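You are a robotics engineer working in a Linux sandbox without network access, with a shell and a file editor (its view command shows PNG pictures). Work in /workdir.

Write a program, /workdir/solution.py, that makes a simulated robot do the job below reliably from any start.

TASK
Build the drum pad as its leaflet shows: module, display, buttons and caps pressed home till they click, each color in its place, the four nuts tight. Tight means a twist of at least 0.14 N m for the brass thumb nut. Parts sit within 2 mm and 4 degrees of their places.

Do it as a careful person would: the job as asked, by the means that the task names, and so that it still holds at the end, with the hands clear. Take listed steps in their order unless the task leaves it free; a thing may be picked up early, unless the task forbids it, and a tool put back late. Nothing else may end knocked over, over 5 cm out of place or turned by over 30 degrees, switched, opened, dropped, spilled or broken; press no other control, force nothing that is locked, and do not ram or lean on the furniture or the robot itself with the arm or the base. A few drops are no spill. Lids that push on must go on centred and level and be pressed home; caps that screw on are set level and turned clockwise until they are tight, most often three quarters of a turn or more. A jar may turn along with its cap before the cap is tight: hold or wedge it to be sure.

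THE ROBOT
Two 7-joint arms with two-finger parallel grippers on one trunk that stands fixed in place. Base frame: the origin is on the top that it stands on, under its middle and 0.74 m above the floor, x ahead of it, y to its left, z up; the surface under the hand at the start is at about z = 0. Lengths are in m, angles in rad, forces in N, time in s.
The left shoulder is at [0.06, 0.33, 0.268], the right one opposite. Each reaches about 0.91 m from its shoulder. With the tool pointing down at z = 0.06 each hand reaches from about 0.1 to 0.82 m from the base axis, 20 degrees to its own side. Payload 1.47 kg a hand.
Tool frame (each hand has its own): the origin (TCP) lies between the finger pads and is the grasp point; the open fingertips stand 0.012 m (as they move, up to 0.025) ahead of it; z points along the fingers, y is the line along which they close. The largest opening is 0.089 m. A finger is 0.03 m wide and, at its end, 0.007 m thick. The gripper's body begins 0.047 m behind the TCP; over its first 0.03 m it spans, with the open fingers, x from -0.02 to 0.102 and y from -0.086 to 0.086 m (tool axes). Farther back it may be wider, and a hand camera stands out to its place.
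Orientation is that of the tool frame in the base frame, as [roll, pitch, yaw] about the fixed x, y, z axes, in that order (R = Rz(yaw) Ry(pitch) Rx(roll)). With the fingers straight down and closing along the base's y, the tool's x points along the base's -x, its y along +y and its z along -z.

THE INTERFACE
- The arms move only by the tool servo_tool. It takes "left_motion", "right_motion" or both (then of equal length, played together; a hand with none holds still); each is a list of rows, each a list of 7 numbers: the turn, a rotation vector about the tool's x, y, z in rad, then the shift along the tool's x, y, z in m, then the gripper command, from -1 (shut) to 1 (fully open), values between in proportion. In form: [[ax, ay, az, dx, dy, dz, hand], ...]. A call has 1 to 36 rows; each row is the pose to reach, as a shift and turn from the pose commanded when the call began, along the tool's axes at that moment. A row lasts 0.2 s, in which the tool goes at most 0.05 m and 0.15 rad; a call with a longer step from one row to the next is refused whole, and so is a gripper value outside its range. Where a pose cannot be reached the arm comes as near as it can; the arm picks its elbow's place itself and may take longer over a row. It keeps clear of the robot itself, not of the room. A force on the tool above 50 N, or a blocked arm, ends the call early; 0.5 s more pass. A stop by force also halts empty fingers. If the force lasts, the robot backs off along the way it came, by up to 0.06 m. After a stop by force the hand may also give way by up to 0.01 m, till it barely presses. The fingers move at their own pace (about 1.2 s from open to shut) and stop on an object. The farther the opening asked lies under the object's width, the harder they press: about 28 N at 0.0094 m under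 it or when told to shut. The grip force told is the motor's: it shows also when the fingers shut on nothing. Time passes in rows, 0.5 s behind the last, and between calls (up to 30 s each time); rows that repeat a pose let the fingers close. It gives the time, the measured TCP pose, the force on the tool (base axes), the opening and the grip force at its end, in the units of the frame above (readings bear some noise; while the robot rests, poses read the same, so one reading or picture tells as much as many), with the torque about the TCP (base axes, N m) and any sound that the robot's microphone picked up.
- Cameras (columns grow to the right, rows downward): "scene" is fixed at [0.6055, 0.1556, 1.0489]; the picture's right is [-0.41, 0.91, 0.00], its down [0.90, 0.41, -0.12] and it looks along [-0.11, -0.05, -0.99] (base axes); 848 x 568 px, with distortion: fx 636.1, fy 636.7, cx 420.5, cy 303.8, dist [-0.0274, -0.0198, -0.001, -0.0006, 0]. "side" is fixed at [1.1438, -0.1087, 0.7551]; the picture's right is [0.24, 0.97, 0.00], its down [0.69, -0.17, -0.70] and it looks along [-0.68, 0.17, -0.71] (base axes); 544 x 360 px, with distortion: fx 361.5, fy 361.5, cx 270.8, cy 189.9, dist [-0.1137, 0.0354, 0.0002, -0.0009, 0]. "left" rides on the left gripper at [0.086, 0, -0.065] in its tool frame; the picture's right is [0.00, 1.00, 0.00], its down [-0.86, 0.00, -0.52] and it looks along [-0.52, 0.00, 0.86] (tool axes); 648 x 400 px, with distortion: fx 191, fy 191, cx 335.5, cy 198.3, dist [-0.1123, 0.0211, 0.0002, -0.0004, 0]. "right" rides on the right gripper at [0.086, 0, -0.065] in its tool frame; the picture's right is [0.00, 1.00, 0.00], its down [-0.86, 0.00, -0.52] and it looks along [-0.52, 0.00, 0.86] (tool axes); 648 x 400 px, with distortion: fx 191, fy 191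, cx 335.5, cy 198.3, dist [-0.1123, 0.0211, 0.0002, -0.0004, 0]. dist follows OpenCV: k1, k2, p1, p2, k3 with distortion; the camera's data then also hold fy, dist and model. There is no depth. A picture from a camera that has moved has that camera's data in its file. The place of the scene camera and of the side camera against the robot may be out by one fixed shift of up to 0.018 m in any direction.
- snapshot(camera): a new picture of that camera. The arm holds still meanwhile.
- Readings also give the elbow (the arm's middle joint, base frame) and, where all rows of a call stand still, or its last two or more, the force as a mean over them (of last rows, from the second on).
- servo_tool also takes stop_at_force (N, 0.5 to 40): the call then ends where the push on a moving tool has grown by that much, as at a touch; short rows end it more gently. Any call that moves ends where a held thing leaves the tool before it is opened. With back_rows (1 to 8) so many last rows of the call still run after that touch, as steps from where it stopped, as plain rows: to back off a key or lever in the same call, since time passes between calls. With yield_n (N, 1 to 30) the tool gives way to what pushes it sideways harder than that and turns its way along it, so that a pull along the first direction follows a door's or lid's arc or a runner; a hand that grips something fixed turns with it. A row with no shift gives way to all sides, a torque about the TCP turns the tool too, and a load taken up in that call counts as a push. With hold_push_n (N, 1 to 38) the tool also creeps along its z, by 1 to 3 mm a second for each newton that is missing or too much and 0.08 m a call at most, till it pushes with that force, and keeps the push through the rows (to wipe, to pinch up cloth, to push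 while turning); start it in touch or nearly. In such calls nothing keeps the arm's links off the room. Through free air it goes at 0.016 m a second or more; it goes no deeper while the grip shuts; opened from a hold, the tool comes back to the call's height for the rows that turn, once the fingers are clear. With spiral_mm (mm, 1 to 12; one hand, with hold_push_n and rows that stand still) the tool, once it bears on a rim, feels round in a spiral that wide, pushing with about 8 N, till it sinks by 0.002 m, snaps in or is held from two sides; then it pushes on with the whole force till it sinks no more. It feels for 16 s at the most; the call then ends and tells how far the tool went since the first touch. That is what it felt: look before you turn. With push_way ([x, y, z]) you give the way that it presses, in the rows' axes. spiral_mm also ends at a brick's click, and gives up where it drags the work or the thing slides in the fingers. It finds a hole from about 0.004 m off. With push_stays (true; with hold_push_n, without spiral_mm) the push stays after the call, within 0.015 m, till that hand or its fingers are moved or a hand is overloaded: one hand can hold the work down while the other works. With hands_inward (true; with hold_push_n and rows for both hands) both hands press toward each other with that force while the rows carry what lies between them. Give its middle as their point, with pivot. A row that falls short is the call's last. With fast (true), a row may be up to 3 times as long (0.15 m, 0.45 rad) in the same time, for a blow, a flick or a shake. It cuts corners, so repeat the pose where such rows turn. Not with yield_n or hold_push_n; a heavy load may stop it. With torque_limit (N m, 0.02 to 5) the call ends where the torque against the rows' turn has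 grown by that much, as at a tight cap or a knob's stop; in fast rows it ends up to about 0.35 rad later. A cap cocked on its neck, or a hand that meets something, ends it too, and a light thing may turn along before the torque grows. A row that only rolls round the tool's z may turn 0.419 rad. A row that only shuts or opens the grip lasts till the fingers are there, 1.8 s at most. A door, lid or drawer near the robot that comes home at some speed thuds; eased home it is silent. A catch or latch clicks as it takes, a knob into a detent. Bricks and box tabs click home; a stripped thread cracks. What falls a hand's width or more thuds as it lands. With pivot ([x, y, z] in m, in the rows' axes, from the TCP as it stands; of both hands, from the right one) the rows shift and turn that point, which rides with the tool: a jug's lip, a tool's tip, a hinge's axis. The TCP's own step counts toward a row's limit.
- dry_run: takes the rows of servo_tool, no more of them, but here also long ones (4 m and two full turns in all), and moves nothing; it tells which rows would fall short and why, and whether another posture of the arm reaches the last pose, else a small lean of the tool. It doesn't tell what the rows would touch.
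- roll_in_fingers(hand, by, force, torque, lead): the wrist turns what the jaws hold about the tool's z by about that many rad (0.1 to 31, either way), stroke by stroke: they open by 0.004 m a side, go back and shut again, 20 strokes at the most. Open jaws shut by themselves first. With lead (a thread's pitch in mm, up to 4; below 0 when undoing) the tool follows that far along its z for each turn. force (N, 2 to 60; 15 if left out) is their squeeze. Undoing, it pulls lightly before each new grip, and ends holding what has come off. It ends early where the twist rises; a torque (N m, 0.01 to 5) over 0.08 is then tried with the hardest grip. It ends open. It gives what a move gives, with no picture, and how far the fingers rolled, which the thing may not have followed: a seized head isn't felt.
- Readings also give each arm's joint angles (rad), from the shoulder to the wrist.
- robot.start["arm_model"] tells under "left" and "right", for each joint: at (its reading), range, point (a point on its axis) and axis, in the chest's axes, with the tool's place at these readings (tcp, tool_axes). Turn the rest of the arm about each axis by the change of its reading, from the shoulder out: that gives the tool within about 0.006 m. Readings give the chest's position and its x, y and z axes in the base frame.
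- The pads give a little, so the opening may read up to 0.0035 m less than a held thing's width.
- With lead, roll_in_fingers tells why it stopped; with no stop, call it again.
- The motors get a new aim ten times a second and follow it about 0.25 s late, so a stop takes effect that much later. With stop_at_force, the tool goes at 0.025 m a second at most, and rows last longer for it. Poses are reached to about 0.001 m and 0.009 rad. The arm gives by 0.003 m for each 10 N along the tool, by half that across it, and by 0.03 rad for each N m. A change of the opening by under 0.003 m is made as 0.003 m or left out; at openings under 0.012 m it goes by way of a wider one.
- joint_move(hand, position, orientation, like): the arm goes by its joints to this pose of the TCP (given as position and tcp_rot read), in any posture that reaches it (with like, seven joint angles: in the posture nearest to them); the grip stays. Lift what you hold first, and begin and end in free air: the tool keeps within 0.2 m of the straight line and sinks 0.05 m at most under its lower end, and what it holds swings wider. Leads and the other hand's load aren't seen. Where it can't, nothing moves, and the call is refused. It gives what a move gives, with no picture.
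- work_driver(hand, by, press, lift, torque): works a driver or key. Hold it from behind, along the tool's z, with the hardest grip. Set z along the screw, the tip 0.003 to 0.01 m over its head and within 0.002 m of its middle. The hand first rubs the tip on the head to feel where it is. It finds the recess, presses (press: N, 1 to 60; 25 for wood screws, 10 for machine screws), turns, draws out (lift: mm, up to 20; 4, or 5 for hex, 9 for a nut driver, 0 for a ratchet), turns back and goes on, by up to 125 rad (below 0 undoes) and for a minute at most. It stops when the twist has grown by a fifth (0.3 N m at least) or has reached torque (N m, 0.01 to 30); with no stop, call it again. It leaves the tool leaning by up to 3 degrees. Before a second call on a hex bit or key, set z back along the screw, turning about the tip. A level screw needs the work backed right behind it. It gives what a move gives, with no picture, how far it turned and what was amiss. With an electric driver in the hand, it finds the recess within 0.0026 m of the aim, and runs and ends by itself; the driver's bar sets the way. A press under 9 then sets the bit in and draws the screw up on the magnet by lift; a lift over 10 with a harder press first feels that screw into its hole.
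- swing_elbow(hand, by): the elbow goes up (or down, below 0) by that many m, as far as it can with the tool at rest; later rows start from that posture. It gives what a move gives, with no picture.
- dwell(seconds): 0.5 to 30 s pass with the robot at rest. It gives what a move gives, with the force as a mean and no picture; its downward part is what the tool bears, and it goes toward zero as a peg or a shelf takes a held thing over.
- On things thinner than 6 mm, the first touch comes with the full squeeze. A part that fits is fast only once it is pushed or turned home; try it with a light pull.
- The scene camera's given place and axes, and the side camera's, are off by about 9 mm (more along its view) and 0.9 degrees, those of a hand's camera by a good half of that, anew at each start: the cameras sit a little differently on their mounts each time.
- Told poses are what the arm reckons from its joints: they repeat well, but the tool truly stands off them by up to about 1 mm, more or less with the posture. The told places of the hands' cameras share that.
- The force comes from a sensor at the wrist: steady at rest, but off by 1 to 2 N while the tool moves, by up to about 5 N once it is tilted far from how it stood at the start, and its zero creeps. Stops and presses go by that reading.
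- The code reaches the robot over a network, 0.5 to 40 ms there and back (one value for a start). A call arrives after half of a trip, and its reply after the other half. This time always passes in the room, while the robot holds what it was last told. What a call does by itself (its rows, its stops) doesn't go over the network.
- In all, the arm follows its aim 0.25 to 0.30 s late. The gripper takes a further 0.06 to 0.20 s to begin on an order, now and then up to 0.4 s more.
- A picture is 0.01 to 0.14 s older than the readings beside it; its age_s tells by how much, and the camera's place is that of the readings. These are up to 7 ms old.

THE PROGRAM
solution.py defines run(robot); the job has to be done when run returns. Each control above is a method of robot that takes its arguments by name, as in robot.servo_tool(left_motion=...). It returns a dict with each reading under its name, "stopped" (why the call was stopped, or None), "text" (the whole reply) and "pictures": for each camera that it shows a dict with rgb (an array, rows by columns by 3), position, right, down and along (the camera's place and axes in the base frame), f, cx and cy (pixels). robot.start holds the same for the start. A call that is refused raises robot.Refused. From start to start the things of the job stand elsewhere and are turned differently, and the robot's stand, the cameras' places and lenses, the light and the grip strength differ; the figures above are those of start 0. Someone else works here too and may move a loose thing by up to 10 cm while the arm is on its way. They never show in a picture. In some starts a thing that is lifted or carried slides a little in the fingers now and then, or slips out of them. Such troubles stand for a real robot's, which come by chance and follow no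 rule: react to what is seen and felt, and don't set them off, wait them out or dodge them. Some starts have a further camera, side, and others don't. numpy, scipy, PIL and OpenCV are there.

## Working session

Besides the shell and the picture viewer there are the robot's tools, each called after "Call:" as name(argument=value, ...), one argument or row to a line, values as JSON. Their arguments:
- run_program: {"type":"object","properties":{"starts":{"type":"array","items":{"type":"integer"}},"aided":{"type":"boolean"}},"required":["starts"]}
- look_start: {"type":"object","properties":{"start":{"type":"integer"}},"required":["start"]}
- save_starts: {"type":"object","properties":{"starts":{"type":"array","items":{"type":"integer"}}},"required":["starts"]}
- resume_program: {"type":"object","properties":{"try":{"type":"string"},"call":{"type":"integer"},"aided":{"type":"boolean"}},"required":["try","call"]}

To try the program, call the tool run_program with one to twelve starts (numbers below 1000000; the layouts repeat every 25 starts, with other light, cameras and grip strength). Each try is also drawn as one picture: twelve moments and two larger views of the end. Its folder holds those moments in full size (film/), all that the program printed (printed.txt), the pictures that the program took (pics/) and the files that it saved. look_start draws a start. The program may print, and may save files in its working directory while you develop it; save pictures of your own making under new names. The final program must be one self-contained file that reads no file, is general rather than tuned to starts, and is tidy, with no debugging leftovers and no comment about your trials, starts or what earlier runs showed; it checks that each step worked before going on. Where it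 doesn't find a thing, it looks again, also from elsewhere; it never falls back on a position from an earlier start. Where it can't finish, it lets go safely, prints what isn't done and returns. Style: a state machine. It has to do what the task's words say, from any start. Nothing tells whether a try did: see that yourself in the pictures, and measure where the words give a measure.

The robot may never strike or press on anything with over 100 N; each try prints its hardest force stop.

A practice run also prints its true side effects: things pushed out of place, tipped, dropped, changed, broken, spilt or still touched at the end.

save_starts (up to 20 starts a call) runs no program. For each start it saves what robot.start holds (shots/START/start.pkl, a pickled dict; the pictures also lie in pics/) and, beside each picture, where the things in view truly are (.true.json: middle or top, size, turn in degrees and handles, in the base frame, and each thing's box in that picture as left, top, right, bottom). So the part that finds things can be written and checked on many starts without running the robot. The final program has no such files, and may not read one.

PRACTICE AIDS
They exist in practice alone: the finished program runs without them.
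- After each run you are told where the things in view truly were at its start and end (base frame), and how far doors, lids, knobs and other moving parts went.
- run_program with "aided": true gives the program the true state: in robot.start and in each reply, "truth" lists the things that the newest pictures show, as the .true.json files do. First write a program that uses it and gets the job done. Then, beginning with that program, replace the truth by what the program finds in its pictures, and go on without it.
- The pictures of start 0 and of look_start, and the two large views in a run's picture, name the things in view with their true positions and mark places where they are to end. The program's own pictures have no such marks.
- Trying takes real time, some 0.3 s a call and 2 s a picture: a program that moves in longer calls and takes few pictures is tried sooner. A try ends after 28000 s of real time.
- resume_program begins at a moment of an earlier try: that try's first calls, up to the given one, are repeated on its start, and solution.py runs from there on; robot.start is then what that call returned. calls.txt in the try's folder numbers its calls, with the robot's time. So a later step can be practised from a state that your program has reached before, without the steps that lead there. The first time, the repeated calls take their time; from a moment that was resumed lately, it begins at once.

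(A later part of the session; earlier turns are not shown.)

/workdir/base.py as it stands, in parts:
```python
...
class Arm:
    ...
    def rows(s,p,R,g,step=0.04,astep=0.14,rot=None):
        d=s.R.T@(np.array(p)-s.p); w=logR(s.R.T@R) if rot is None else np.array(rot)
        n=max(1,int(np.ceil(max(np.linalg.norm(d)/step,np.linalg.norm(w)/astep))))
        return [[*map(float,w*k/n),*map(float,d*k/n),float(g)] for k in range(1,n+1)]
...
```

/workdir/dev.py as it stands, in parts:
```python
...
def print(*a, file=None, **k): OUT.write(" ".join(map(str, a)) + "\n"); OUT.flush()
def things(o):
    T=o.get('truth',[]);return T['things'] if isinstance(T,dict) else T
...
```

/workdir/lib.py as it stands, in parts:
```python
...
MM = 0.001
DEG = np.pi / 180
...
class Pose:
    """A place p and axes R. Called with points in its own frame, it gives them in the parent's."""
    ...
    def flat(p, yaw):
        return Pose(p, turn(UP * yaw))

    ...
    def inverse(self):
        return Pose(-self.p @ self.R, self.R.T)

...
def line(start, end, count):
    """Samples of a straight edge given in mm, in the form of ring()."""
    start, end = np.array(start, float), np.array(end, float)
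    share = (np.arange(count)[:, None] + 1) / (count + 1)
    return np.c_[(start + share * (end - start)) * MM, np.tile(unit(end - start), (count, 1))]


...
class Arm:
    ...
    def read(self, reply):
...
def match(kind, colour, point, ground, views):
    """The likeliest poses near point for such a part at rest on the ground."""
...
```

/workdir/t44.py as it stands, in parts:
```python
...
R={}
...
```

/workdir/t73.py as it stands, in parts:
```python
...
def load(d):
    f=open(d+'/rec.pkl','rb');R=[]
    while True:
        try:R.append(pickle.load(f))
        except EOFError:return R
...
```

```bash
cd /workdir && ./lg 30 217 96 176 | cut -c1-150; ./lg 30 217 | sed -n 22,75p | cut -c1-150; cat rec.py t76.py
```

```text
 #96 160.5 r n1 [409.1 70.2 40.9] w38.4 F [0.0, -0.2, 0.1] Tz -0.01 q3 0.293 
 #97 161.4 r n2 [408.4 69.9 90.6] w38.4 F [0.0, 0.2, -0.6] Tz 0.0 q3 0.326 
STATE #97 161.4 inspect the slate display at (0, 52) wall 466
 #98 163.8 r n8 [424.2 81.9 104.1] w55.7 F [-0.1, 0.2, -0.1] Tz 0.0 q3 0.14 
 #99 look right
 #100 166.2 r n9 [409.4 69.7 93.3] w55.7 F [-0.2, 0.0, 0.1] Tz 0.0 q3 0.403 
 #101 look right
 part sc 0.47 lead 0.07 tilt 0 r FIT c0.8 pick(l0 r0) put(l0 R0.43) ERR [ 0.1 -0.11 0. ] tilt 0.0/0 yaw -2.15
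STATE #101 166.2 take_part the slate display at (0, 52) wall 474
 #102 168.5 r n2 [408.4 69.6 93.1] w37.6 F [-0.1, 0.0, -0.3] Tz 0.0 q3 0.396 
 #103 171.1 r n10 [408.6 69.5 43.2] w37.6 F [-0.2, -0.3, 0.1] Tz 0.0 q3 0.363 {saf: 6} 
 #104 172.4 r n1 [408.6 69.4 43.2] w30.1 F [-0.2, -0.4, 0.6] Tz 0.0 q3 0.363 
STATE #104 172.4 fit_part the slate display at (0, 52) wall 484
 #105 175.6 r n13 [ 433.3 -110.9 114.6] w30.1 F [0.0, 0.2, 0.1] Tz -0.01 q3 0.119 
 #106 look right
 in_fingers [-0.3 -1.1]
 fit_edges n337 share 0.81 [-0.01 -0.43 0.19 0. -0. 0.04]
 held [-0.16 0. 25.17] [-0. -0. -1.05] ERR [-0.78 0.09 0.39] tilt 0.2/1 yaw -0.79
 board ERR [ -0.17 0.21 -20. ] tilt 0.0/0 yaw 0.10
 #107 176.5 r n1 [ 433.4 -110.5 114.5] w30.1 F [0.2, -0.1, 0.1] Tz 0.0 q3 0.119 
 #108 178.6 r n8 [ 432.8 -110.8 76. ] w30.1 F [0.2, -0.1, 0.1] Tz 0.0 q3 0.117 {saf: 5} 
 #109 180.0 r n5 [ 433.1 -110.4 71.8] w30.1 F [-0.1, -0.3, 0.4] Tz 0.0 q3 0.117 {saf: 4} {row 4: F was asked; the commanded }
 #110 180.7 r n1 [ 433.2 -110.3 71.8] w30.1 F [-2.6, -1.5, 6.8] Tz -0.03 q3 0.117 
 #111 181.5 r n1 [ 433.3 -110.3 71.7] w30.1 F [-4.5, -1.2, 11.0] Tz -0.05 q3 0.117 
 #112 182.2 r n1 [ 433.2 -110.3 71.7] w30.1 F [-3.9, -1.1, 12.3] Tz -0.04 q3 0.117 
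 #113 183.0 r n1 [ 433.1 -110.3 71.7] w30.1 F [-2.6, -1.3, 13.5] Tz -0.03 q3 0.117 
 #114 183.8 r n1 [ 433. -110.5 71.4] w30.1 F [0.1, -0.5, -0.1] Tz -0.01 q3 0.117 
 pressed calls 6 over floor 8.2 False
 #115 184.5 r n1 [ 432.8 -110.4 75.8] w30.1 F [0.0, -0.1, -0.1] Tz -0.01 q3 0.119 
 #116 185.3 r n1 [ 434.4 -111.7 76.1] w30.1 F [0.6, -0.3, -0.1] Tz 0.0 q3 0.117 
 #117 186.6 r n5 [ 434.1 -111.8 72.5] w30.1 F [-0.1, -0.1, 0.4] Tz 0.0 q3 0.117 {saf: 4} {row 4: F was asked; the commanded }
 #118 187.3 r n1 [ 434.2 -111.7 72.5] w30.1 F [-2.9, -1.8, 7.0] Tz -0.02 q3 0.117 
 #119 188.1 r n1 [ 434.2 -111.7 72.5] w30.1 F [-2.8, -2.5, 10.4] Tz 0.0 q3 0.115 
 #120 188.8 r n1 [ 434.2 -111.7 72.4] w30.1 F [-3.7, -1.1, 11.9] Tz -0.05 q3 0.117 
 #121 189.6 r n1 [ 434.1 -111.7 72.4] w30.1 F [-2.8, -1.6, 13.4] Tz -0.04 q3 0.115 
 #122 190.4 r n1 [ 434. -111.7 72.3] w30.1 F [-0.3, 0.1, 0.1] Tz 0.0 q3 0.117 
 pressed calls 6 over floor 9.1 False
 #123 191.1 r n1 [ 434. -112. 76.4] w30.1 F [0.1, -0.1, 0.1] Tz -0.01 q3 0.117 
 #124 191.9 r n1 [ 433.3 -111.8 76.2] w30.1 F [0.2, 0.1, 0.1] Tz 0.0 q3 0.117 
 #125 192.6 r n1 [ 433. -112.7 75.2] w30.1 F [0.0, 0.2, 0.0] Tz -0.01 q3 0.117 
 #126 193.4 r n1 [ 432.9 -112.5 75.2] w30.1 F [0.1, 0.3, 0.2] Tz 0.0 q3 0.117 
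 #127 194.6 r n4 [ 433.7 -111.3 71.6] w30.1 F [-0.1, -0.1, 0.7] Tz -0.01 q3 0.117 {saf: 4} {row 4: F was asked; the commanded }
 #128 195.4 r n1 [ 432.7 -112.3 67.4] w29.1 F [0.4, -0.1, 0.1] Tz 0.0 q3 0.117 
 #129 196.1 r n1 [ 433. -112.2 64.7] w29.1 F [0.2, 1.2, 0.4] Tz 0.0 q3 0.117 
 #130 196.9 r n1 [ 433.1 -112.1 64.6] w29.1 F [-2.3, -1.1, 7.3] Tz -0.01 q3 0.117 
 #131 197.6 r n1 [ 433.3 -111.9 64.6] w29.1 F [-6.6, -3.1, 16.3] Tz -0.02 q3 0.117 
 #132 198.4 r n1 [ 434.5 -111.7 63.9] w29.1 F [-4.4, -2.6, 19.0] Tz -0.01 q3 0.115 
 #133 199.1 r n1 [ 435.9 -111.6 62.3] w29.1 F [-1.3, -1.1, 20.7] Tz -0.03 q3 0.115 
 #134 199.9 r n1 [ 435.2 -111.8 62.7] w29.1 F [0.3, 2.1, 0.7] Tz -0.01 q3 0.115 
 pressed calls 8 over floor -0.5 False
 height -2.5 clicked False xy [2.5 0.7]
 #135 201.0 r n1 [ 435.4 -112.9 62.4] w38.1 F [-0.2, 0.3, 0.1] Tz -0.01 q3 0.115 
STATE #135 201.0 press the slate display at (0, 52) wall 590
 #136 201.8 r n1 [ 431.9 -112.1 84.9] w38.1 F [0.1, -0.3, 0.1] Tz -0.02 q3 0.122 
 #137 203.3 r n1 [ 432.1 -112.1 85. ] w0.0 F [0.1, -0.1, -0.1] Tz -0.01 q3 0.122 
 #138 204.6 r n5 [ 432.7 -111.5 79.7] w0.0 F [-0.2, 0.1, 0.9] Tz -0.01 q3 0.12 {saf: 4} {row 4: F was asked; the commanded }
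 #139 205.4 r n1 [ 432.8 -111.3 79.5] w0.0 F [-1.0, -1.0, 5.2] Tz -0.03 q3 0.12 
 #140 206.1 r n1 [ 435. -110.2 79.1] w0.0 F [-1.1, -0.1, 11.0] Tz 0.01 q3 0.12 
 #141 206.9 r n1 [ 435.2 -110. 78.9] w0.0 F [-3.9, -2.7, 17.9] Tz -0.01 q3 0.12 
 #142 207.6 r n1 [ 437.1 -108.5 78.5] w0.0 F [-0.3, 0.8, 20.1] Tz -0.06 q3 0.12 
 #143 208.4 r n1 [ 439.3 -108.4 77.7] w0.0 F [1.1, -0.4, 23.6] Tz -0.05 q3 0.119 
 #144 209.2 r n1 [ 439.3 -108.4 77.5] w0.0 F [-1.1, -0.9, 30.4] Tz -0.11 q3 0.117 
 #145 209.9 r n1 [ 439.5 -108.3 77.5] w0.0 F [-4.2, -2.4, 37.3] Tz -0.16 q3 0.117 
 #146 210.7 r n1 [ 439.8 -108.2 77.4] w0.0 F [-5.3, -3.7, 43.0] Tz -0.24 q3 0.115 
 #147 211.4 r n1 [ 439.9 -108. 77.3] w0.0 F [-4.8, -3.9, 44.1] Tz -0.22 q3 0.115 
 #148 212.2 r n1 [ 439.9 -108. 77.3] w0.0 F [-6.0, -3.0, 46.1] Tz -0.24 q3 0.115 
 #149 212.9 r n1 [ 439. -108.5 77.8] w0.0 F [0.1, 0.1, 0.9] Tz -0.01 q3 0.117 
 pressed calls 12 over floor 6.4 False
 #150 213.7 r n1 [ 432.4 -111.1 83.9] w0.0 F [0.2, -0.2, -0.1] Tz -0.01 q3 0.12 
 #151 214.4 r n1 [ 432.6 -111. 83.8] w0.0 F [0.4, -0.5, 0.0] Tz -0.01 q3 0.12 
 #152 215.9 r n5 [ 432.7 -110.6 77.5] w0.0 F [-0.4, -0.4, 0.5] Tz 0.0 q3 0.12 {saf: 4} {row 5: F was asked; the commanded }
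 #153 216.7 r n1 [ 432.9 -110.4 77.4] w0.0 F [-2.1, -0.4, 7.4] Tz -0.01 q3 0.12 
 #154 217.4 r n1 [ 433.5 -109.8 77.3] w0.0 F [-4.2, -1.0, 13.7] Tz -0.03 q3 0.12 
 #155 218.2 r n1 [ 433.4 -108.7 77.3] w0.0 F [-5.9, -1.1, 18.9] Tz -0.03 q3 0.12 
 #156 218.9 r n1 [ 433.3 -108.2 77.2] w0.0 F [-8.6, -1.7, 26.6] Tz -0.04 q3 0.12 
 #157 219.7 r n1 [ 433.1 -107.7 76.9] w0.0 F [-8.1, -2.4, 31.2] Tz -0.04 q3 0.12 
 #158 220.4 r n1 [ 432.9 -107.4 76.7] w0.0 F [-10.5, -3.2, 38.1] Tz -0.05 q3 0.12 
 #159 221.2 r n1 [ 432.2 -107.6 76.5] w0.0 F [-11.1, -3.4, 41.6] Tz -0.06 q3 0.12 
 #160 221.9 r n1 [ 432.1 -107.7 76.4] w0.0 F [-9.6, -3.6, 42.8] Tz -0.05 q3 0.119 
 #161 222.7 r n1 [ 432. -108. 76.2] w0.0 F [-6.5, -3.4, 42.9] Tz -0.06 q3 0.119 
 #162 223.4 r n1 [ 432. -108.3 76. ] w0.0 F [-5.0, -3.9, 43.9] Tz -0.06 q3 0.117 
 #163 224.2 r n1 [ 432.1 -108.6 75.9] w0.0 F [-6.4, -4.0, 46.2] Tz -0.07 q3 0.117 
 #164 224.9 r n1 [ 431.6 -108.8 76.7] w0.0 F [-0.2, 0.0, 1.5] Tz -0.02 q3 0.115 
 pressed calls 13 over floor 5.3 False
SETBACK the slate display at (0, 52) it doesnt click home
Setback with the slate display at (0, 52): it doesnt click home.
STATE #164 224.9 recover the slate display at (0, 52) wall 694
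 #165 225.9 r n2 [ 431.3 -108.8 76.7] w0.0 F [-0.1, -0.1, 1.8] Tz -0.02 q3 0.117 
 #166 227.0 r n2 [ 431.6 -109. 118.1] w0.0 F [-0.2, -0.1, 0.0] Tz -0.01 q3 0.122 
 #167 229.0 r n7 [ 306.1 -444.9 358.9] w88.8 F [-0.3, -0.1, -0.1] Tz -0.02 q3 -0.283 
STATE #167 229.0 inspect the slate display at (0, 52) wall 704
 #168 231.8 l n10 [ 430.7 -115.5 104.7] w55.7 F [0.5, -0.5, 0.0] Tz 0.0 q3 0.082 
 #169 232.7 l n2 [ 431.4 -115.3 104.6] w55.7 F [0.3, 0.0, 0.1] Tz 0.0 q3 0.082 
 #170 look left
 #171 234.7 l n7 [ 432.1 -110.8 115.5] w55.7 F [0.6, -0.2, 0.0] Tz 0.0 q3 -0.229 
 #172 look left
SETBACK the slate display at (0, 52) there is no way to take it
Setback with the slate display at (0, 52): there is no way to take it.
STATE #172 234.7 recover the slate display at (0, 52) wall 716
 #173 238.5 l n2 [ 432. -111. 115.6] w55.7 F [0.2, -0.1, 0.4] Tz 0.0 q3 -0.227 
 #174 239.2 l n1 [ 431.9 -110.7 125.4] w55.7 F [0.3, 0.1, 0.4] Tz 0.0 q3 -0.229 
 #175 241.6 l n5 [475.6 232.5 244. ] w88.3 F [0.2, -0.1, 0.3] Tz 0.0 q3 -0.454 
 #176 243.8 l joint n0 [474.1 236.4 241.3] w88.3 F [0.5, -0.2, 0.1] Tz 0.0 q3 0.009 
#97 161.4 inspect the slate display at (0, 52)
 part sc 0.47 lead 0.07 tilt 0 r FIT c0.8 pick(l0 r0) put(l0 R0.43) ERR [ 0.1 -0.11 0. ] tilt 0.0/0 yaw -2.15
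#101 166.2 take_part the slate display at (0, 52)
#104 172.4 fit_part the slate display at (0, 52)
 in_fingers [-0.3 -1.1]
 held [-0.16 0. 25.17] [-0. -0. -1.05] ERR [-0.78 0.09 0.39] tilt 0.2/1 yaw -0.79
 board ERR [ -0.17 0.21 -20. ] tilt 0.0/0 yaw 0.10
 pressed calls 6 over floor 8.2 False
 pressed calls 6 over floor 9.1 False
 pressed calls 8 over floor -0.5 False
 height -2.5 clicked False xy [2.5 0.7]
#135 201.0 press the slate display at (0, 52)
 pressed calls 12 over floor 6.4 False
 pressed calls 13 over floor 5.3 False
SETBACK the slate display at (0, 52) it doesn't click home
#164 224.9 recover the slate display at (0, 52)
#167 229.0 inspect the slate display at (0, 52)
SETBACK the slate display at (0, 52) there is no way to take it
#172 234.7 recover the slate display at (0, 52)
#177 245.3 inspect the slate display at (0, 52)
 part sc 0.36 lead 0.05 tilt 26 NONE ERR [ 2.72 0.11 -1.73] tilt 26.8/90 yaw -169.71
#187 257.4 inspect the slate display at (0, 52)
 part sc 0.33 lead 0.02 tilt 22 l stage c9.7 pick(l0 r11) put(l19 R0.44) ERR [-0.4 1.12 -0.2 ] tilt 22.5/90 yaw 161.92
#192 269.1 take_part the slate display at (0, 52)
SETBACK the slate display at (0, 52) the fingers didn't close on it as they should
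#199 282.5 recover the slate display at (0, 52)
#204 288.9 inspect the slate display at (0, 52)
SETBACK the slate display at (0, 52) there is no way to take it
#211 296.7 recover the slate display at (0, 52)
#214 303.6 inspect the slate display at (0, 52)
 part sc 0.37 lead 0.01 tilt 39 NONE ERR [ 2.88 -2.63 -4.4 ] tilt 39.7/90 yaw -14.96
#226 317.9 inspect the slate display at (0, 52)
 part sc 0.29 lead 0.02 tilt 42 r stage c8.0 pick(l11 r10) put(l53 R0.70) ERR [ 3.12 -2.7 -3.26] tilt 42.5/90 yaw -41.35
#230 327.1 take_part the slate display at (0, 52)
#233 333.6 set_down the slate display at (0, 52)
#241 346.3 inspect the slate display at (0, 52)
 part sc 0.42 lead 0.02 tilt 0 l FIT c1.7 pick(l0 r0) put(l0 R0.58) ERR [-0.3 1.98 -0.01] tilt 0.0/180 yaw 168.94
#248 357.9 take_part the slate display at (0, 52)
#251 368.4 fit_part the slate display at (0, 52)
 in_fingers [ -0.1 -10.9]
 held [-0.77 0.01 24.69] [ 0. -0. -10.87] ERR [-3.16 -0.4 0.09] tilt 0.1/179 yaw -179.98
 board ERR [ -1.31 0.51 -20. ] tilt 0.0/0 yaw 0.13
 pressed calls 7 over floor 10.2 False
 pressed calls 7 over floor 10.1 False
 pressed calls 7 over floor 10.0 False
 pressed calls 7 over floor 9.9 False
 pressed calls 7 over floor 10.0 False
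 pressed calls 7 over floor 9.9 False
 pressed calls 7 over floor 9.8 False
 height 11.8 clicked False xy [ 1.22 -0.79]
#326 432.4 fit_part the slate display at (0, 52)
 in_fingers [0.2 2.1]
 held [-0.61 0.01 24.69] [ 0. -0.01 -8.7 ] ERR [-2.19 0.28 0.59] tilt 0.2/179 yaw 177.92
 board ERR [ -0.53 0.14 -20. ] tilt 0.0/0 yaw 0.20
import pickle
def load(d):
    out=[];f=open(d+'/rec.pkl','rb')
    while True:
        try: out.append(pickle.load(f))
        except Exception: return out
def pic(p):
    import cv2
    p=dict(p)
    if p['rgb'].ndim<3: p['rgb']=cv2.imdecode(p['rgb'],1)
    return p
def things(o):
    T=o.get('truth',[]);return T['things'] if isinstance(T,dict) else T
def views(d,upto=10**9,first=0):
    import lib
    r=load(d)
    class Rb: start=r[0][2]
    arms={s:lib.Arm(Rb,s) for s in('left','right')};V=[]
    for k,(name,kw,o) in enumerate(r):
        if isinstance(o,tuple) or k>upto:continue
        if 'left_position' in o:
            for a in arms.values():a.read(o)
        if name=='snapshot' and k>=first:
            c=kw['camera'];v=lib.View(pic(o['pictures'][c]),arms.get(c));v.name=c;v.call=k;v.truth=things(o);v.w=arms[c].opening if c in arms else None;V.append(v)
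    return arms,V,r
def draw(v,edges,scale=2,im=None,col=(255,0,255)):
    import cv2,numpy as np
    if im is None: im=cv2.resize(v.rgb.astype(np.uint8),None,fx=scale,fy=scale,interpolation=cv2.INTER_CUBIC)
    for p in v.project(edges[:,:3]):
        if np.abs(p).max()<3000: cv2.circle(im,tuple(np.round(((p+.5)*scale-.5)*16).astype(int)),16,col,-1,cv2.LINE_AA,4)
    return im
import sys,pickle,numpy as np,cv2
exec(open('lib.py').read());exec(open('dev.py').read().split("def versus")[0].replace("OUT = open('out.txt', 'w')","OUT=sys.stdout")); exec("class Saver"+open('dev.py').read().split("class Saver")[1].split("STATES =")[0])
import rec
def state_views(d,st,calls):
    r=rec.load(d)
    class Rb: start=r[0][2]
    job,name=load_job(d+'/st/'+st,Rb);arms={a.side:a for a in job.arms};V=[]
    for k,(n,kw,o) in enumerate(r):
        if isinstance(o,tuple) or k>max(calls):continue
        if 'left_position' in o:
            for a in job.arms:a.read(o)
        if n=='snapshot' and k in calls:
            c=kw['camera'];v=View(rec.pic(o['pictures'][c]),arms.get(c));v.call=k;v.truth=things(o);V.append(v)
    return job,V
def crop(v,p,half=28,scale=5):
    x,y=v.project(p);return cv2.resize(cv2.getRectSubPix(v.rgb.astype(np.uint8),(2*half,2*half),(float(x),float(y))),None,fx=scale,fy=scale,interpolation=cv2.INTER_CUBIC)[...,::-1]
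if __name__=='__main__':
    rows=[]
    for st,a,b in(('405_inspect.pkl',405,413),('792_inspect.pkl',792,804),('781_set_down.pkl',0,0)):
        if not a:continue
        import os
        st=min((f for f in os.listdir('runs/028_start127/st') if 'inspect' in f),key=lambda f:abs(int(f.split('_')[0])-a))
        a=int(st.split('_')[0])
        job,V=state_views('runs/028_start127',st,range(a,a+13));p=job.part.pose.p
        print(st,[v.call for v in V],job.part.pose.axis.round(2),[(v.camera.p-p).round(3) for v in V])
        row=[crop(v,p) for v in V][:4];rows.append(np.hstack(row+[0*row[0]]*(4-len(row))))
    cv2.imwrite('v/a.png',np.vstack(rows))
```

```bash
cd /workdir && cat > t83.py <<'E'
import glob,re,sys,pickle,numpy as np,rec
from lib import *
out=[]
for d in sorted(glob.glob('runs/0*_start*')):
    n=int(d[5:8])
    if n not in(18,19,21,23,28,30):continue
    try:L=open(d+'/out.txt').read().splitlines()
    except Exception:continue
    ev=[];kind=None;c=0
    for l in L:
        m=re.match(r'\s+#(\d+) (.*)',l)
        if m:
            c=int(m[1])
            if kind and 'look' in l:look=c;side=l.split()[-1]
            if kind and "'stop_at_force': 4" in l:touch=c
        if l.startswith('STATE'):
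            kind=next((k for k in('display','module') if k in l),None) if 'fit_part' in l else None
        m=re.match(r'  pressed calls \d+ over floor (\S+) (\w)',l)
        if m and kind:ev.append((kind,look,side,touch,c,float(m[1]),m[2]=='T'))
    if not ev:continue
    f=open(d+'/rec.pkl','rb');R=[]
    while len(R)<=ev[-1][4]+1:
        try:x=pickle.load(f)
        except Exception:break
        if isinstance(x[2],dict):x[2].pop('pictures',None)
        R.append(x)
    def tool(k,side):
        while side+'_position' not in R[k][2]:k-=1
        o=R[k][2];return Pose(o[side+'_position'],Rotation.from_euler('xyz',o[side+'_tcp_rot']).as_matrix())
    for kind,look,side,touch,c,fl,ck in ev:
        T=rec.things(R[look][2])
        t=[x for x in T if kind in x['name']];b=[x for x in T if 'board' in x['name']]
        if not t or not b or t[0]['tilt']>5:continue
        P=Pose.flat(t[0]['centre'],t[0]['yaw']*DEG);B=Pose.flat(b[0]['centre'],b[0]['yaw']*DEG)
        held=tool(look,side).inverse()*P
        q=B.inverse()*tool(touch,side)*held;q2=B.inverse()*tool(c,side)*held
        at=np.array((0,52) if kind=='display' else(-54,19))
        out.append((kind,d[5:],look,side,*(q.p[:2]/MM-at),q.yaw/DEG,*(q2.p[:2]/MM-at),q2.yaw/DEG,fl,ck,(B.inverse()*tool(look,side)).yaw/DEG))
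pickle.dump(out,open('hops.pkl','wb'))
E
OMP_NUM_THREADS=1 python3 t83.py; cat > t84.py <<'E'
import pickle,numpy as np,cv2
o=pickle.load(open('hops.pkl','rb'));ims=[]
for kind in('display','module'):
  for ax in((4,5),(4,6),(5,6)):
    im=np.full((420,420,3),255,np.uint8)
    for g in range(-3,4):
        cv2.line(im,(210+60*g,0),(210+60*g,420),(220,)*3 if g else (120,)*3);cv2.line(im,(0,210+60*g),(420,210+60*g),(220,)*3 if g else (120,)*3)
    for r in o:
        if r[0]!=kind:continue
        ok=r[10]<6.6
        cv2.circle(im,(int(210+60*r[ax[0]]),int(210-60*r[ax[1]])),4,(0,160,0) if ok else (0,0,255),-1 if ok else 1)
    cv2.putText(im,kind+' '+'uvy'[ax[0]-4]+'/'+'uvy'[ax[1]-4],(5,15),0,.5,(0,0,0));ims.append(im)
cv2.imwrite('v/a.png',np.vstack([np.hstack(ims[:3]),np.hstack(ims[3:])]))
for kind in('display','module'):
    s=np.array([r[7:10] for r in o if r[0]==kind and r[11]]);print(kind,len(s),s.mean(0).round(2),s.std(0).round(2))
E
python3 t84.py
```

```text
Traceback (most recent call last):
  File "/workdir/t83.py", line 31, in <module>
    T=rec.things(R[look][2])
                 ~^^^^^^
IndexError: list index out of range
Traceback (most recent call last):
  File "/workdir/t84.py", line 2, in <module>
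    o=pickle.load(open('hops.pkl','rb'));ims=[]
                  ~~~~^^^^^^^^^^^^^^^^^
FileNotFoundError: [Errno 2] No such file or directory: 'hops.pkl'
```

View /workdir/v/a.png

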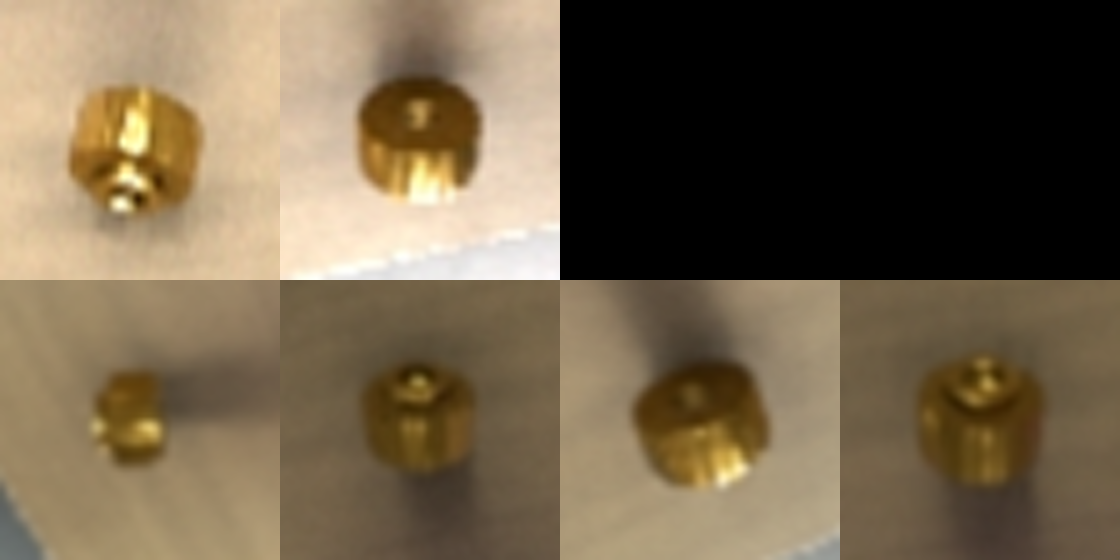

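```bash
cd /workdir && sed -i 's/(18,19,21,23,28,30)/(18,19,21,28,30)/' t83.py && OMP_NUM_THREADS=1 python3 t83.py; python3 t84.py
```

```text
display 42 [-0.08  0.03  0.15] [0.66 0.55 0.86]
module 47 [-0.01 -0.08 -0.03] [0.72 0.52 0.56]
```

View /workdir/v/a.png

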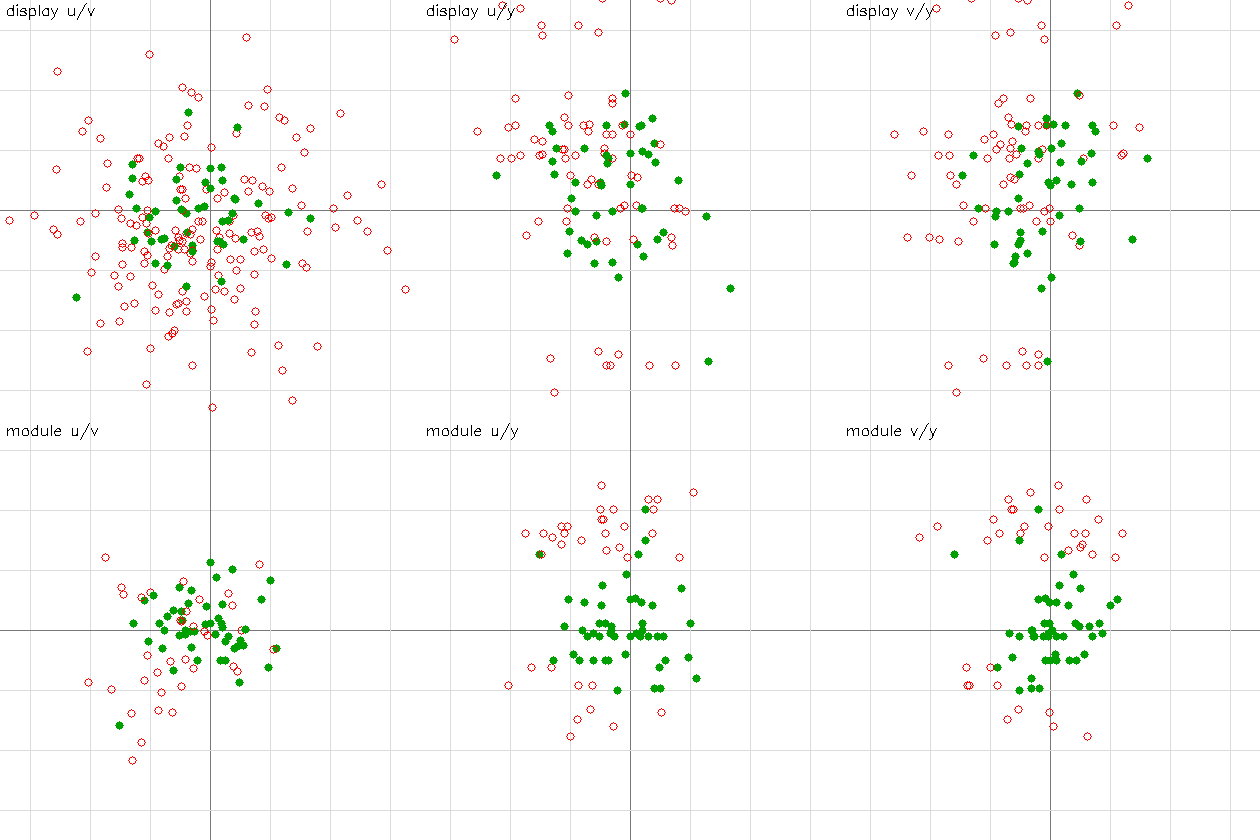

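```bash
cd /workdir && cat > t85.py <<'E'
import pickle,numpy as np
o=pickle.load(open('hops.pkl','rb'));seen=set();rows=[]
for r in o:
    if r[0]!='display' or (r[1]) in seen:continue
    seen.add(r[1]);rows.append(r)
for r in sorted(rows,key=lambda r:(r[10]<6.6,r[5])):print(r[1][:3],r[1][9:].ljust(4),r[3][0],'u%5.2f v%5.2f y%5.2f'%r[4:7],'| u%5.2f v%5.2f y%5.2f'%r[7:10],r[10],r[11],'tool yaw %d'%r[12])
E
python3 t85.py; cat src/g_plan.py | sed -n 1,200p
```

```text
021 80   l u 0.70 v-2.38 y-0.46 | u 0.32 v-1.87 y-0.63 9.0 False tool yaw -90
030 221  r u 0.02 v-1.65 y 0.57 | u 0.22 v-1.65 y 0.57 8.4 False tool yaw -89
019 67   l u-0.56 v-1.58 y 4.59 | u-0.67 v-0.56 y 4.59 9.0 False tool yaw -90
019 68   l u 0.40 v-1.50 y12.89 | u 0.38 v-0.45 y12.88 9.1 False tool yaw -90
018 54   l u 0.51 v-1.31 y 3.55 | u 0.29 v-1.35 y 3.37 8.9 False tool yaw 90
018 51   l u 0.01 v-0.94 y 1.26 | u-0.19 v-1.09 y 1.26 8.0 False tool yaw -89
030 217  r u 0.51 v-0.82 y 1.08 | u 0.39 v-0.70 y 1.08 8.2 False tool yaw -89
019 66   l u-0.70 v-0.77 y 0.43 | u-0.83 v-0.25 y 0.31 8.4 True tool yaw -90
018 59   l u-0.33 v-0.72 y-2.58 | u-0.27 v 0.54 y-2.41 9.2 False tool yaw 90
028 112  r u-0.30 v-0.68 y 0.86 | u 0.02 v-0.13 y 0.80 8.0 False tool yaw -90
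021 77   r u-0.43 v-0.66 y 1.03 | u 0.06 v 0.48 y 1.26 8.4 False tool yaw -90
021 92   r u 0.13 v-0.65 y 0.54 | u-1.02 v-0.75 y 0.43 8.1 False tool yaw -89
021 84   r u-0.68 v-0.64 y 1.43 | u-0.55 v-0.10 y 1.31 8.5 False tool yaw -89
028 102  r u-0.64 v-0.59 y 0.52 | u-1.05 v 0.08 y 0.80 8.7 False tool yaw -90
030 127  r u 0.82 v-0.44 y 0.03 | u 0.75 v-0.51 y 0.03 8.5 False tool yaw -91
018 55   l u-0.39 v-0.39 y-2.58 | u 0.41 v-0.09 y-2.58 8.9 False tool yaw 89
028 106  r u 0.10 v-0.35 y 0.08 | u-0.10 v-0.25 y 0.20 8.9 False tool yaw -90
030 215  l u-0.29 v-0.32 y 1.86 | u 0.02 v 0.04 y 1.69 8.7 False tool yaw -90
019 62   l u-1.05 v-0.23 y-0.20 | u-0.98 v-0.33 y-0.20 8.4 False tool yaw -90
021 81   r u-0.12 v-0.20 y 1.41 | u-0.12 v-0.20 y 1.41 9.1 False tool yaw -89
019 60   l u-1.48 v-0.14 y 3.07 | u-1.46 v-0.05 y 3.07 9.2 False tool yaw 89
021 72   l u-1.12 v-0.13 y 1.00 | u-1.02 v-0.13 y 1.00 8.7 False tool yaw -90
028 127  r u 0.93 v-0.09 y-0.03 | u 0.78 v-0.14 y-0.03 8.3 False tool yaw -90
019 64   l u-0.46 v-0.00 y-5.68 | u-0.62 v-0.29 y-5.57 9.0 False tool yaw -90
018 50   l u 0.23 v 0.28 y-13.55 | u 0.02 v-0.21 y-13.44 9.6 False tool yaw 90
018 53   r u 0.71 v 0.49 y-0.58 | u 0.53 v 0.14 y-0.59 8.3 True tool yaw 89
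021 74   l u-1.08 v 0.56 y 0.86 | u-1.07 v 0.66 y 0.86 8.1 False tool yaw -89
019 65   l u 0.19 v-1.20 y 0.03 | u 0.73 v-0.84 y 0.03 1.2 True tool yaw -90
028 114  l u-0.70 v-0.92 y-0.57 | u-0.05 v-0.35 y-0.57 1.9 True tool yaw -90
030 206  r u 1.27 v-0.90 y-0.11 | u 0.30 v 0.30 y-0.11 1.7 True tool yaw -90
028 118  l u-0.91 v-0.89 y-0.03 | u-0.08 v 0.14 y-0.09 1.6 True tool yaw -90
030 204  r u-0.29 v-0.69 y-0.03 | u-0.32 v-0.72 y 0.38 1.8 True tool yaw -89
021 71   l u-0.60 v-0.60 y-0.89 | u-1.10 v-0.57 y-0.90 1.4 True tool yaw -90
030 218  l u 0.22 v-0.57 y-0.78 | u 1.06 v 0.58 y-0.78 1.1 True tool yaw -90
019 69   r u-0.80 v-0.50 y-0.52 | u-1.31 v-0.72 y-0.29 1.7 True tool yaw 89
019 61   r u 0.55 v-0.49 y-0.37 | u 0.35 v-0.80 y-0.25 1.7 True tool yaw -90
018 52   l u-1.04 v-0.38 y-0.72 | u-0.65 v-0.23 y-0.78 1.2 True tool yaw -90
018 58   r u-0.38 v-0.38 y 0.78 | u-0.39 v-0.11 y 0.79 1.4 True tool yaw -90
018 57   l u 0.20 v-0.19 y 0.97 | u 0.32 v-0.46 y 0.97 1.7 True tool yaw -89
028 113  l u 0.31 v-0.18 y 0.92 | u 0.55 v 0.30 y 1.60 1.5 True tool yaw -90
021 70   l u-1.01 v-0.12 y-0.35 | u-0.55 v 0.76 y-0.41 1.4 True tool yaw 90
018 56   r u-0.40 v-0.05 y 1.40 | u-0.10 v 0.05 y 1.29 2.8 False tool yaw -90
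030 202  l u-0.91 v-0.03 y 0.46 | u-0.84 v 0.04 y 0.46 1.2 True tool yaw -90
030 214  l u-0.48 v 0.00 y 0.40 | u 0.14 v 0.24 y 0.40 1.4 True tool yaw -90
028 103  r u 0.80 v 0.11 y 0.49 | u 0.70 v-0.46 y 0.83 1.7 True tool yaw -90
028 117  r u 0.40 v 0.20 y 1.11 | u 0.08 v 0.36 y 1.01 1.0 True tool yaw -89
021 73   l u 0.01 v 0.36 y 0.42 | u 0.24 v 0.24 y 0.59 1.1 True tool yaw 90
028 111  r u 0.00 v 0.70 y 0.94 | u 0.07 v 1.18 y 0.94 2.2 True tool yaw -89
019 63   l u-0.49 v 0.70 y 0.46 | u-0.87 v 1.00 y 0.40 1.7 True tool yaw -89
# ------------------------------------------------------------------------------------------------
# Planning
# ------------------------------------------------------------------------------------------------

HOVER = 0.05
CEILING = 0.075
GAP = 4 * MM
GRAZING = 30
LEANS = np.array([-15, 70]) * DEG
BOWL = np.vstack([ring(0, 0, -60 * np.cos(a), 60 * np.sin(a), 8)[:, :3] for a in (0.3, 0.8, 1.4)])


def hand_room(relief, tools, opening):
    """For each pose, by how many mm the hand keeps clear of what's beside it; 0 if it doesn't."""
    room, skin = np.zeros(len(tools)), hand_skin(round(opening, 3))
    for first in range(0, len(tools), 200):
        left = np.arange(first, min(first + 200, len(tools)))
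        points = tools[left](skin)
        for margin in (2, 3, 5, 8, 12):
            clear = (points[..., 2] - relief.widened(margin)(points) > 1.2 * MM).all(1)
            left, points = left[clear], points[clear]
            room[left] = margin
    return room


def cramped(room):
    """The cost of having so little room."""
    return np.where(room > 0, 12 / np.maximum(room, 1) ** 2, np.inf)


class Planner:
    """Finds paths, viewpoints and grasps that are in reach and clear of what's on the bench."""

    def __init__(self, bench, arms):
        self.bench, self.arms = bench, arms
        for arm in arms:
            arm.leaflet_top = bench.leaflet(line(LEAFLET[2], LEAFLET[3], 40)[:, :3])

    def strain(self, arm, tools, relief):
        """A cost for each pose: low in a comfortable posture, endless if the arm can't be there."""
        if not len(tools):
            return np.zeros(0)
        joints, easy = arm.postures(tools)
        _, points, axes = arm.forward(joints)
        other, = (a for a in self.arms if a is not arm)
        gap = arm.gap(joints)
        wrist = np.stack([points[:, 5] + 0.025 * axes[:, 5], points[:, 5] - 0.025 * axes[:, 5],
                          points[:, 6], points[:, 6] - 0.09 * tools.R[:, :, 2],
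                          0.7 * points[:, 5] + 0.3 * points[:, 3]], 1)
        hand = tools(np.vstack([box_points(*box, 0.05) for box in hand_boxes(0.06)[4:]]))
        clear = np.min([apart(hand, column).min(1) for column in (arm.shoulder, other.shoulder)]
                       + [apart(wrist, column).min(1) - size for column, size in (
                           (other.shoulder, 0.075), (other.home.p, 0.08), (np.zeros(3), 0.005))], 0)
        wrist = wrist[:, :, None] + BOWL
        easy &= (wrist[..., 2] > relief.widened(12)(wrist)).all((1, 2))
        easy &= (gap > -6 * MM) & (clear > 0.105)
        cost = (GRAZING * ramp(gap, 0.025, 0) ** 2 + 45 * ramp(gap, 0, -6 * MM)
                + 4 * ramp(clear, 0.16, 0.1)
                + ramp(joints[:, 3], 0.9, 0.4) + ramp(joints[:, 3], 2.7, 3.1)
                + ramp(joints[:, 5], 0.7, 0.3) + ramp(np.abs(joints[:, [4, 6]]).max(1), 2.5, 3)
                + 0.08 * np.abs(joints - arm.joints)[:, [0, 4, 6]].sum(1)
                + 0.4 * np.abs(joints[:, 4]))
        return np.where(easy, cost, np.inf)

    def access(self, arm, tools, relief, cost):
        """The cost with the strain added of coming down to each pose from above."""
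        cost, possible = np.array(cost, float), np.isfinite(cost)
        cost[possible] += np.maximum(*(self.strain(arm, tools[possible].raised(by), relief)
                                       for by in (0, HOVER)))
        return cost

    def route(self, arm, goal, load):
        """A path round the shoulder from above the arm's aim to above goal, over everything."""
        relief = self.bench.obstacles()
        openings = np.linspace(arm.opening, arm.grip, 3)
        skin = np.vstack([load] + [hand_skin(round(opening, 3)) for opening in openings])
        routes = []
        for ease in (0, 0.4, 1):
            tools = arm.arc(goal, ease)
            points = tools(skin)
            lowest = np.maximum(relief.widened(12)(points) + 0.015, CEILING)
            rises = (lowest - points[..., 2]).max(1)
            rises[[0, -1]] = np.maximum(rises[[0, -1]], 0)
            tools = tools.raised(upper_hull(tools.p[:, 2] + rises) - tools.p[:, 2])
            routes.append(((self.strain(arm, tools, relief)[1:-1] > GRAZING).sum(), tools))
            if not routes[-1][0]:
                break
        return list(min(routes, key=lambda route: route[0])[1])

    def viewpoint(self, arm, point, height, yaw=None, side=None, unlike=()):
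        """A tool pose with the camera at height and point in the free part of its picture.

        It is turned toward yaw, looks from the direction side, or differs from the views unlike.
        """
        slants = np.array([(0, 0.25), (15, 0.1), (0, 0.7), (30, -0.1), (35, -0.5), (45, -0.8)])
        yaws, kinds = combinations(arm.azimuth(point) + np.arange(-170, 171, 20) * DEG, range(6))
        lean, ahead = slants[kinds].T
        rays = UP + ahead[:, None] * level(yaws)
        axes = pointing(yaws, lean * DEG)
        tools = Poses(point + rays * (height - point[2]) - axes @ MOUNT.p, axes)
        relief = self.bench.obstacles()
        cost = 2 * cramped(hand_room(relief, tools.raised(-0.015), FULL_OPENING))
        if yaw is not None:
            cost += 0.5 * kinds + 4 * np.abs(wrap(yaws - yaw))
        if side is not None:
            cost += 6 * np.linalg.norm(unit(rays) - unit(UP + side), axis=1)
        for other in unlike:
            cost += 3 * ramp(np.linalg.norm(unit(rays) - unit(other - point), axis=1), 0.75, 0)
        cost += self.strain(arm, tools, relief)
        return tools[cost.argmin()] if np.isfinite(cost.min()) else None

    def carry(self, thing, seat, grasps, costs, opening, keyed=True, but=None):
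        """The best plan to take what is at pose thing by one of the grasps and bring it to seat."""
        picks, puts = (Poses.of(*(pose * grasp for grasp in grasps)) for pose in (thing, seat))
        relief, plans = self.bench.obstacles(but), []
        rooms = [cramped(hand_room(relief, tools, opening)) if but else np.zeros(len(grasps))
                 for tools in (picks, puts)]
        for arm in self.arms:
            take, put = (self.access(arm, tools, relief, room + costs)
                         for tools, room in zip((picks, puts), rooms))
            before, after = arm.polar(picks)[2], arm.polar(puts)[2]
            cost = take[:, None] + put + 0.1 * np.abs(before[:, None] - after) + 0.3 * np.abs(after)
            if keyed:
                cost[~np.eye(len(grasps), dtype=bool)] = np.inf
            first, second = np.unravel_index(cost.argmin(), cost.shape)
            plans.append(Plan(arm, picks[first], puts[second], opening, cost.min(), True))
        return cheapest(plans)

    def for_panel(self, name, goal):
        """The board is held by its chip, the plate by the web between two of its holes."""
        if name == "board":
            opening, quarters = 0.02 + 2 * GAP, np.arange(4)
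            chip = (0, 0.016, 0.003 + tip_lead(0.02))
            grasps = [Pose(chip, pointing(k * np.pi / 2)) for k in quarters]
            costs = 0.3 * (quarters % 2)
        else:
            opening, grasps, costs = 0.024 + 2 * GAP, [], [0, 1, 1, 1]
            for side, lean in ((-1, -16), (1, -16), (-1, 18), (1, 18)):
                axes = pointing(side * np.pi / 2, lean * DEG)
                corner = np.array([0, -8 - 4.5 * side / np.tan(2 * lean * DEG), -4.5]) * MM
                tip = (-np.sign(lean) * PAD, 0, tip_lead(0.024))
                grasps.append(Pose(corner - axes @ tip, axes))
        return self.carry(self.bench.panels[name], goal, grasps, np.array(costs), opening)

    @staticmethod
    def fitting_grasps(kind):
        fit, shape = FITS[kind], SHAPES[kind]
        yaws = (0, np.pi) if kind == "module" else np.arange(0, 360, 15) * DEG
        place = UP * (fit.tips - shape.height / 2 + tip_lead(fit.neck))
        return [Pose(place, pointing(yaw)) for yaw in yaws]

    def for_part(self, part, step, moves):
        """A plan to fit the part, or else to set it down so that it is nearer to that."""
        seat, grasps = self.bench.case * step.place, self.fitting_grasps(part.kind)
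        relief, puts = self.bench.obstacles(part), Poses.of(*(seat * grasp for grasp in grasps))
        opening = FITS[part.kind].neck + 2 * GAP
        room = cramped(hand_room(relief, puts, opening))
        at_seat = [self.access(arm, puts, relief, room).min() for arm in self.arms]
        plan = None
        if part.pose.tilt < 7 * DEG:
            plan = self.carry(Pose.flat(part.pose.p, part.pose.yaw), seat, grasps,
                              np.zeros(len(grasps)), opening, bool(part.shape.box), part)
        if plan:
            plan.cost -= min(at_seat)
            if plan.cost < 5 * (1 + moves):
                return plan
        fitters = [arm for arm, cost in zip(self.arms, at_seat) if cost < min(at_seat) + 4]
        return cheapest([plan, self.staging(part, relief, fitters)])

    @staticmethod
    def moving_grasps(part):
        """Tool poses that hold the part well enough to move it, with their widths and costs."""
        fit, pose = FITS[part.kind], part.pose
        if part.kind == "module":
            ways, widths = np.vstack([pose.R.T[:2], -pose.R.T[:2]]), np.tile([0.046, fit.width], 2)
        else:
            first = unit(np.cross(UP, pose.axis) + 1e-6 * pose.R[:, 1])
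            ways = np.array([turn(pose.axis * a * DEG) @ first for a in range(0, 360, 15)]
                            + [pose.axis, -pose.axis])
            widths = np.array([fit.width] * 24 + [part.shape.height] * 2)
        way, lean, along, depth = combinations(
            np.flatnonzero(np.abs(ways[:, 2]) < 0.53), np.array([-15, -8, 0, 12, 25, 40, 55]) * DEG,
            np.array([6, 0, -6, -9, -12]) * MM, np.array([3, 4.5, 6, 8, 11]) * MM)
        down = unit(ways[:, 2:] * ways - UP)
        axes = np.stack([np.cross(ways, down), ways, down], 2)[way]
        axes = axes @ Rotation.from_rotvec(np.outer(lean, [0, 1, 0])).as_matrix()
        leads = np.array([tip_lead(width) for width in widths])[way]
        contact = np.c_[along, 0 * along, leads - depth]
        waist = pose(UP * (fit.waist - part.shape.height / 2 + fit.band / 3 * pose.axis[2]))
        held = np.where(way[:, None] < 24, waist, pose.p)
        cost = (2.5 * ramp(depth, 8 * MM, 2 * MM) ** 2 + 1.2 * (along / (12 * MM)) ** 2
                + 2 * np.abs(ways[way, 2]) + 0.5 * np.abs(lean) + 10 * (widths[way] - fit.width))
        return Poses(held - np.einsum("nij,nj->ni", axes, contact), axes), widths[way], cost

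    def staging(self, part, relief, fitters):
        """A plan to stand the part upright on the mat, or else to lay it where that can be done."""
        tools, widths, cost = self.moving_grasps(part)
        for width in np.unique(widths):
            these = widths == width
            cost[these] += cramped(hand_room(relief, tools[these], width + 2 * GAP))
```

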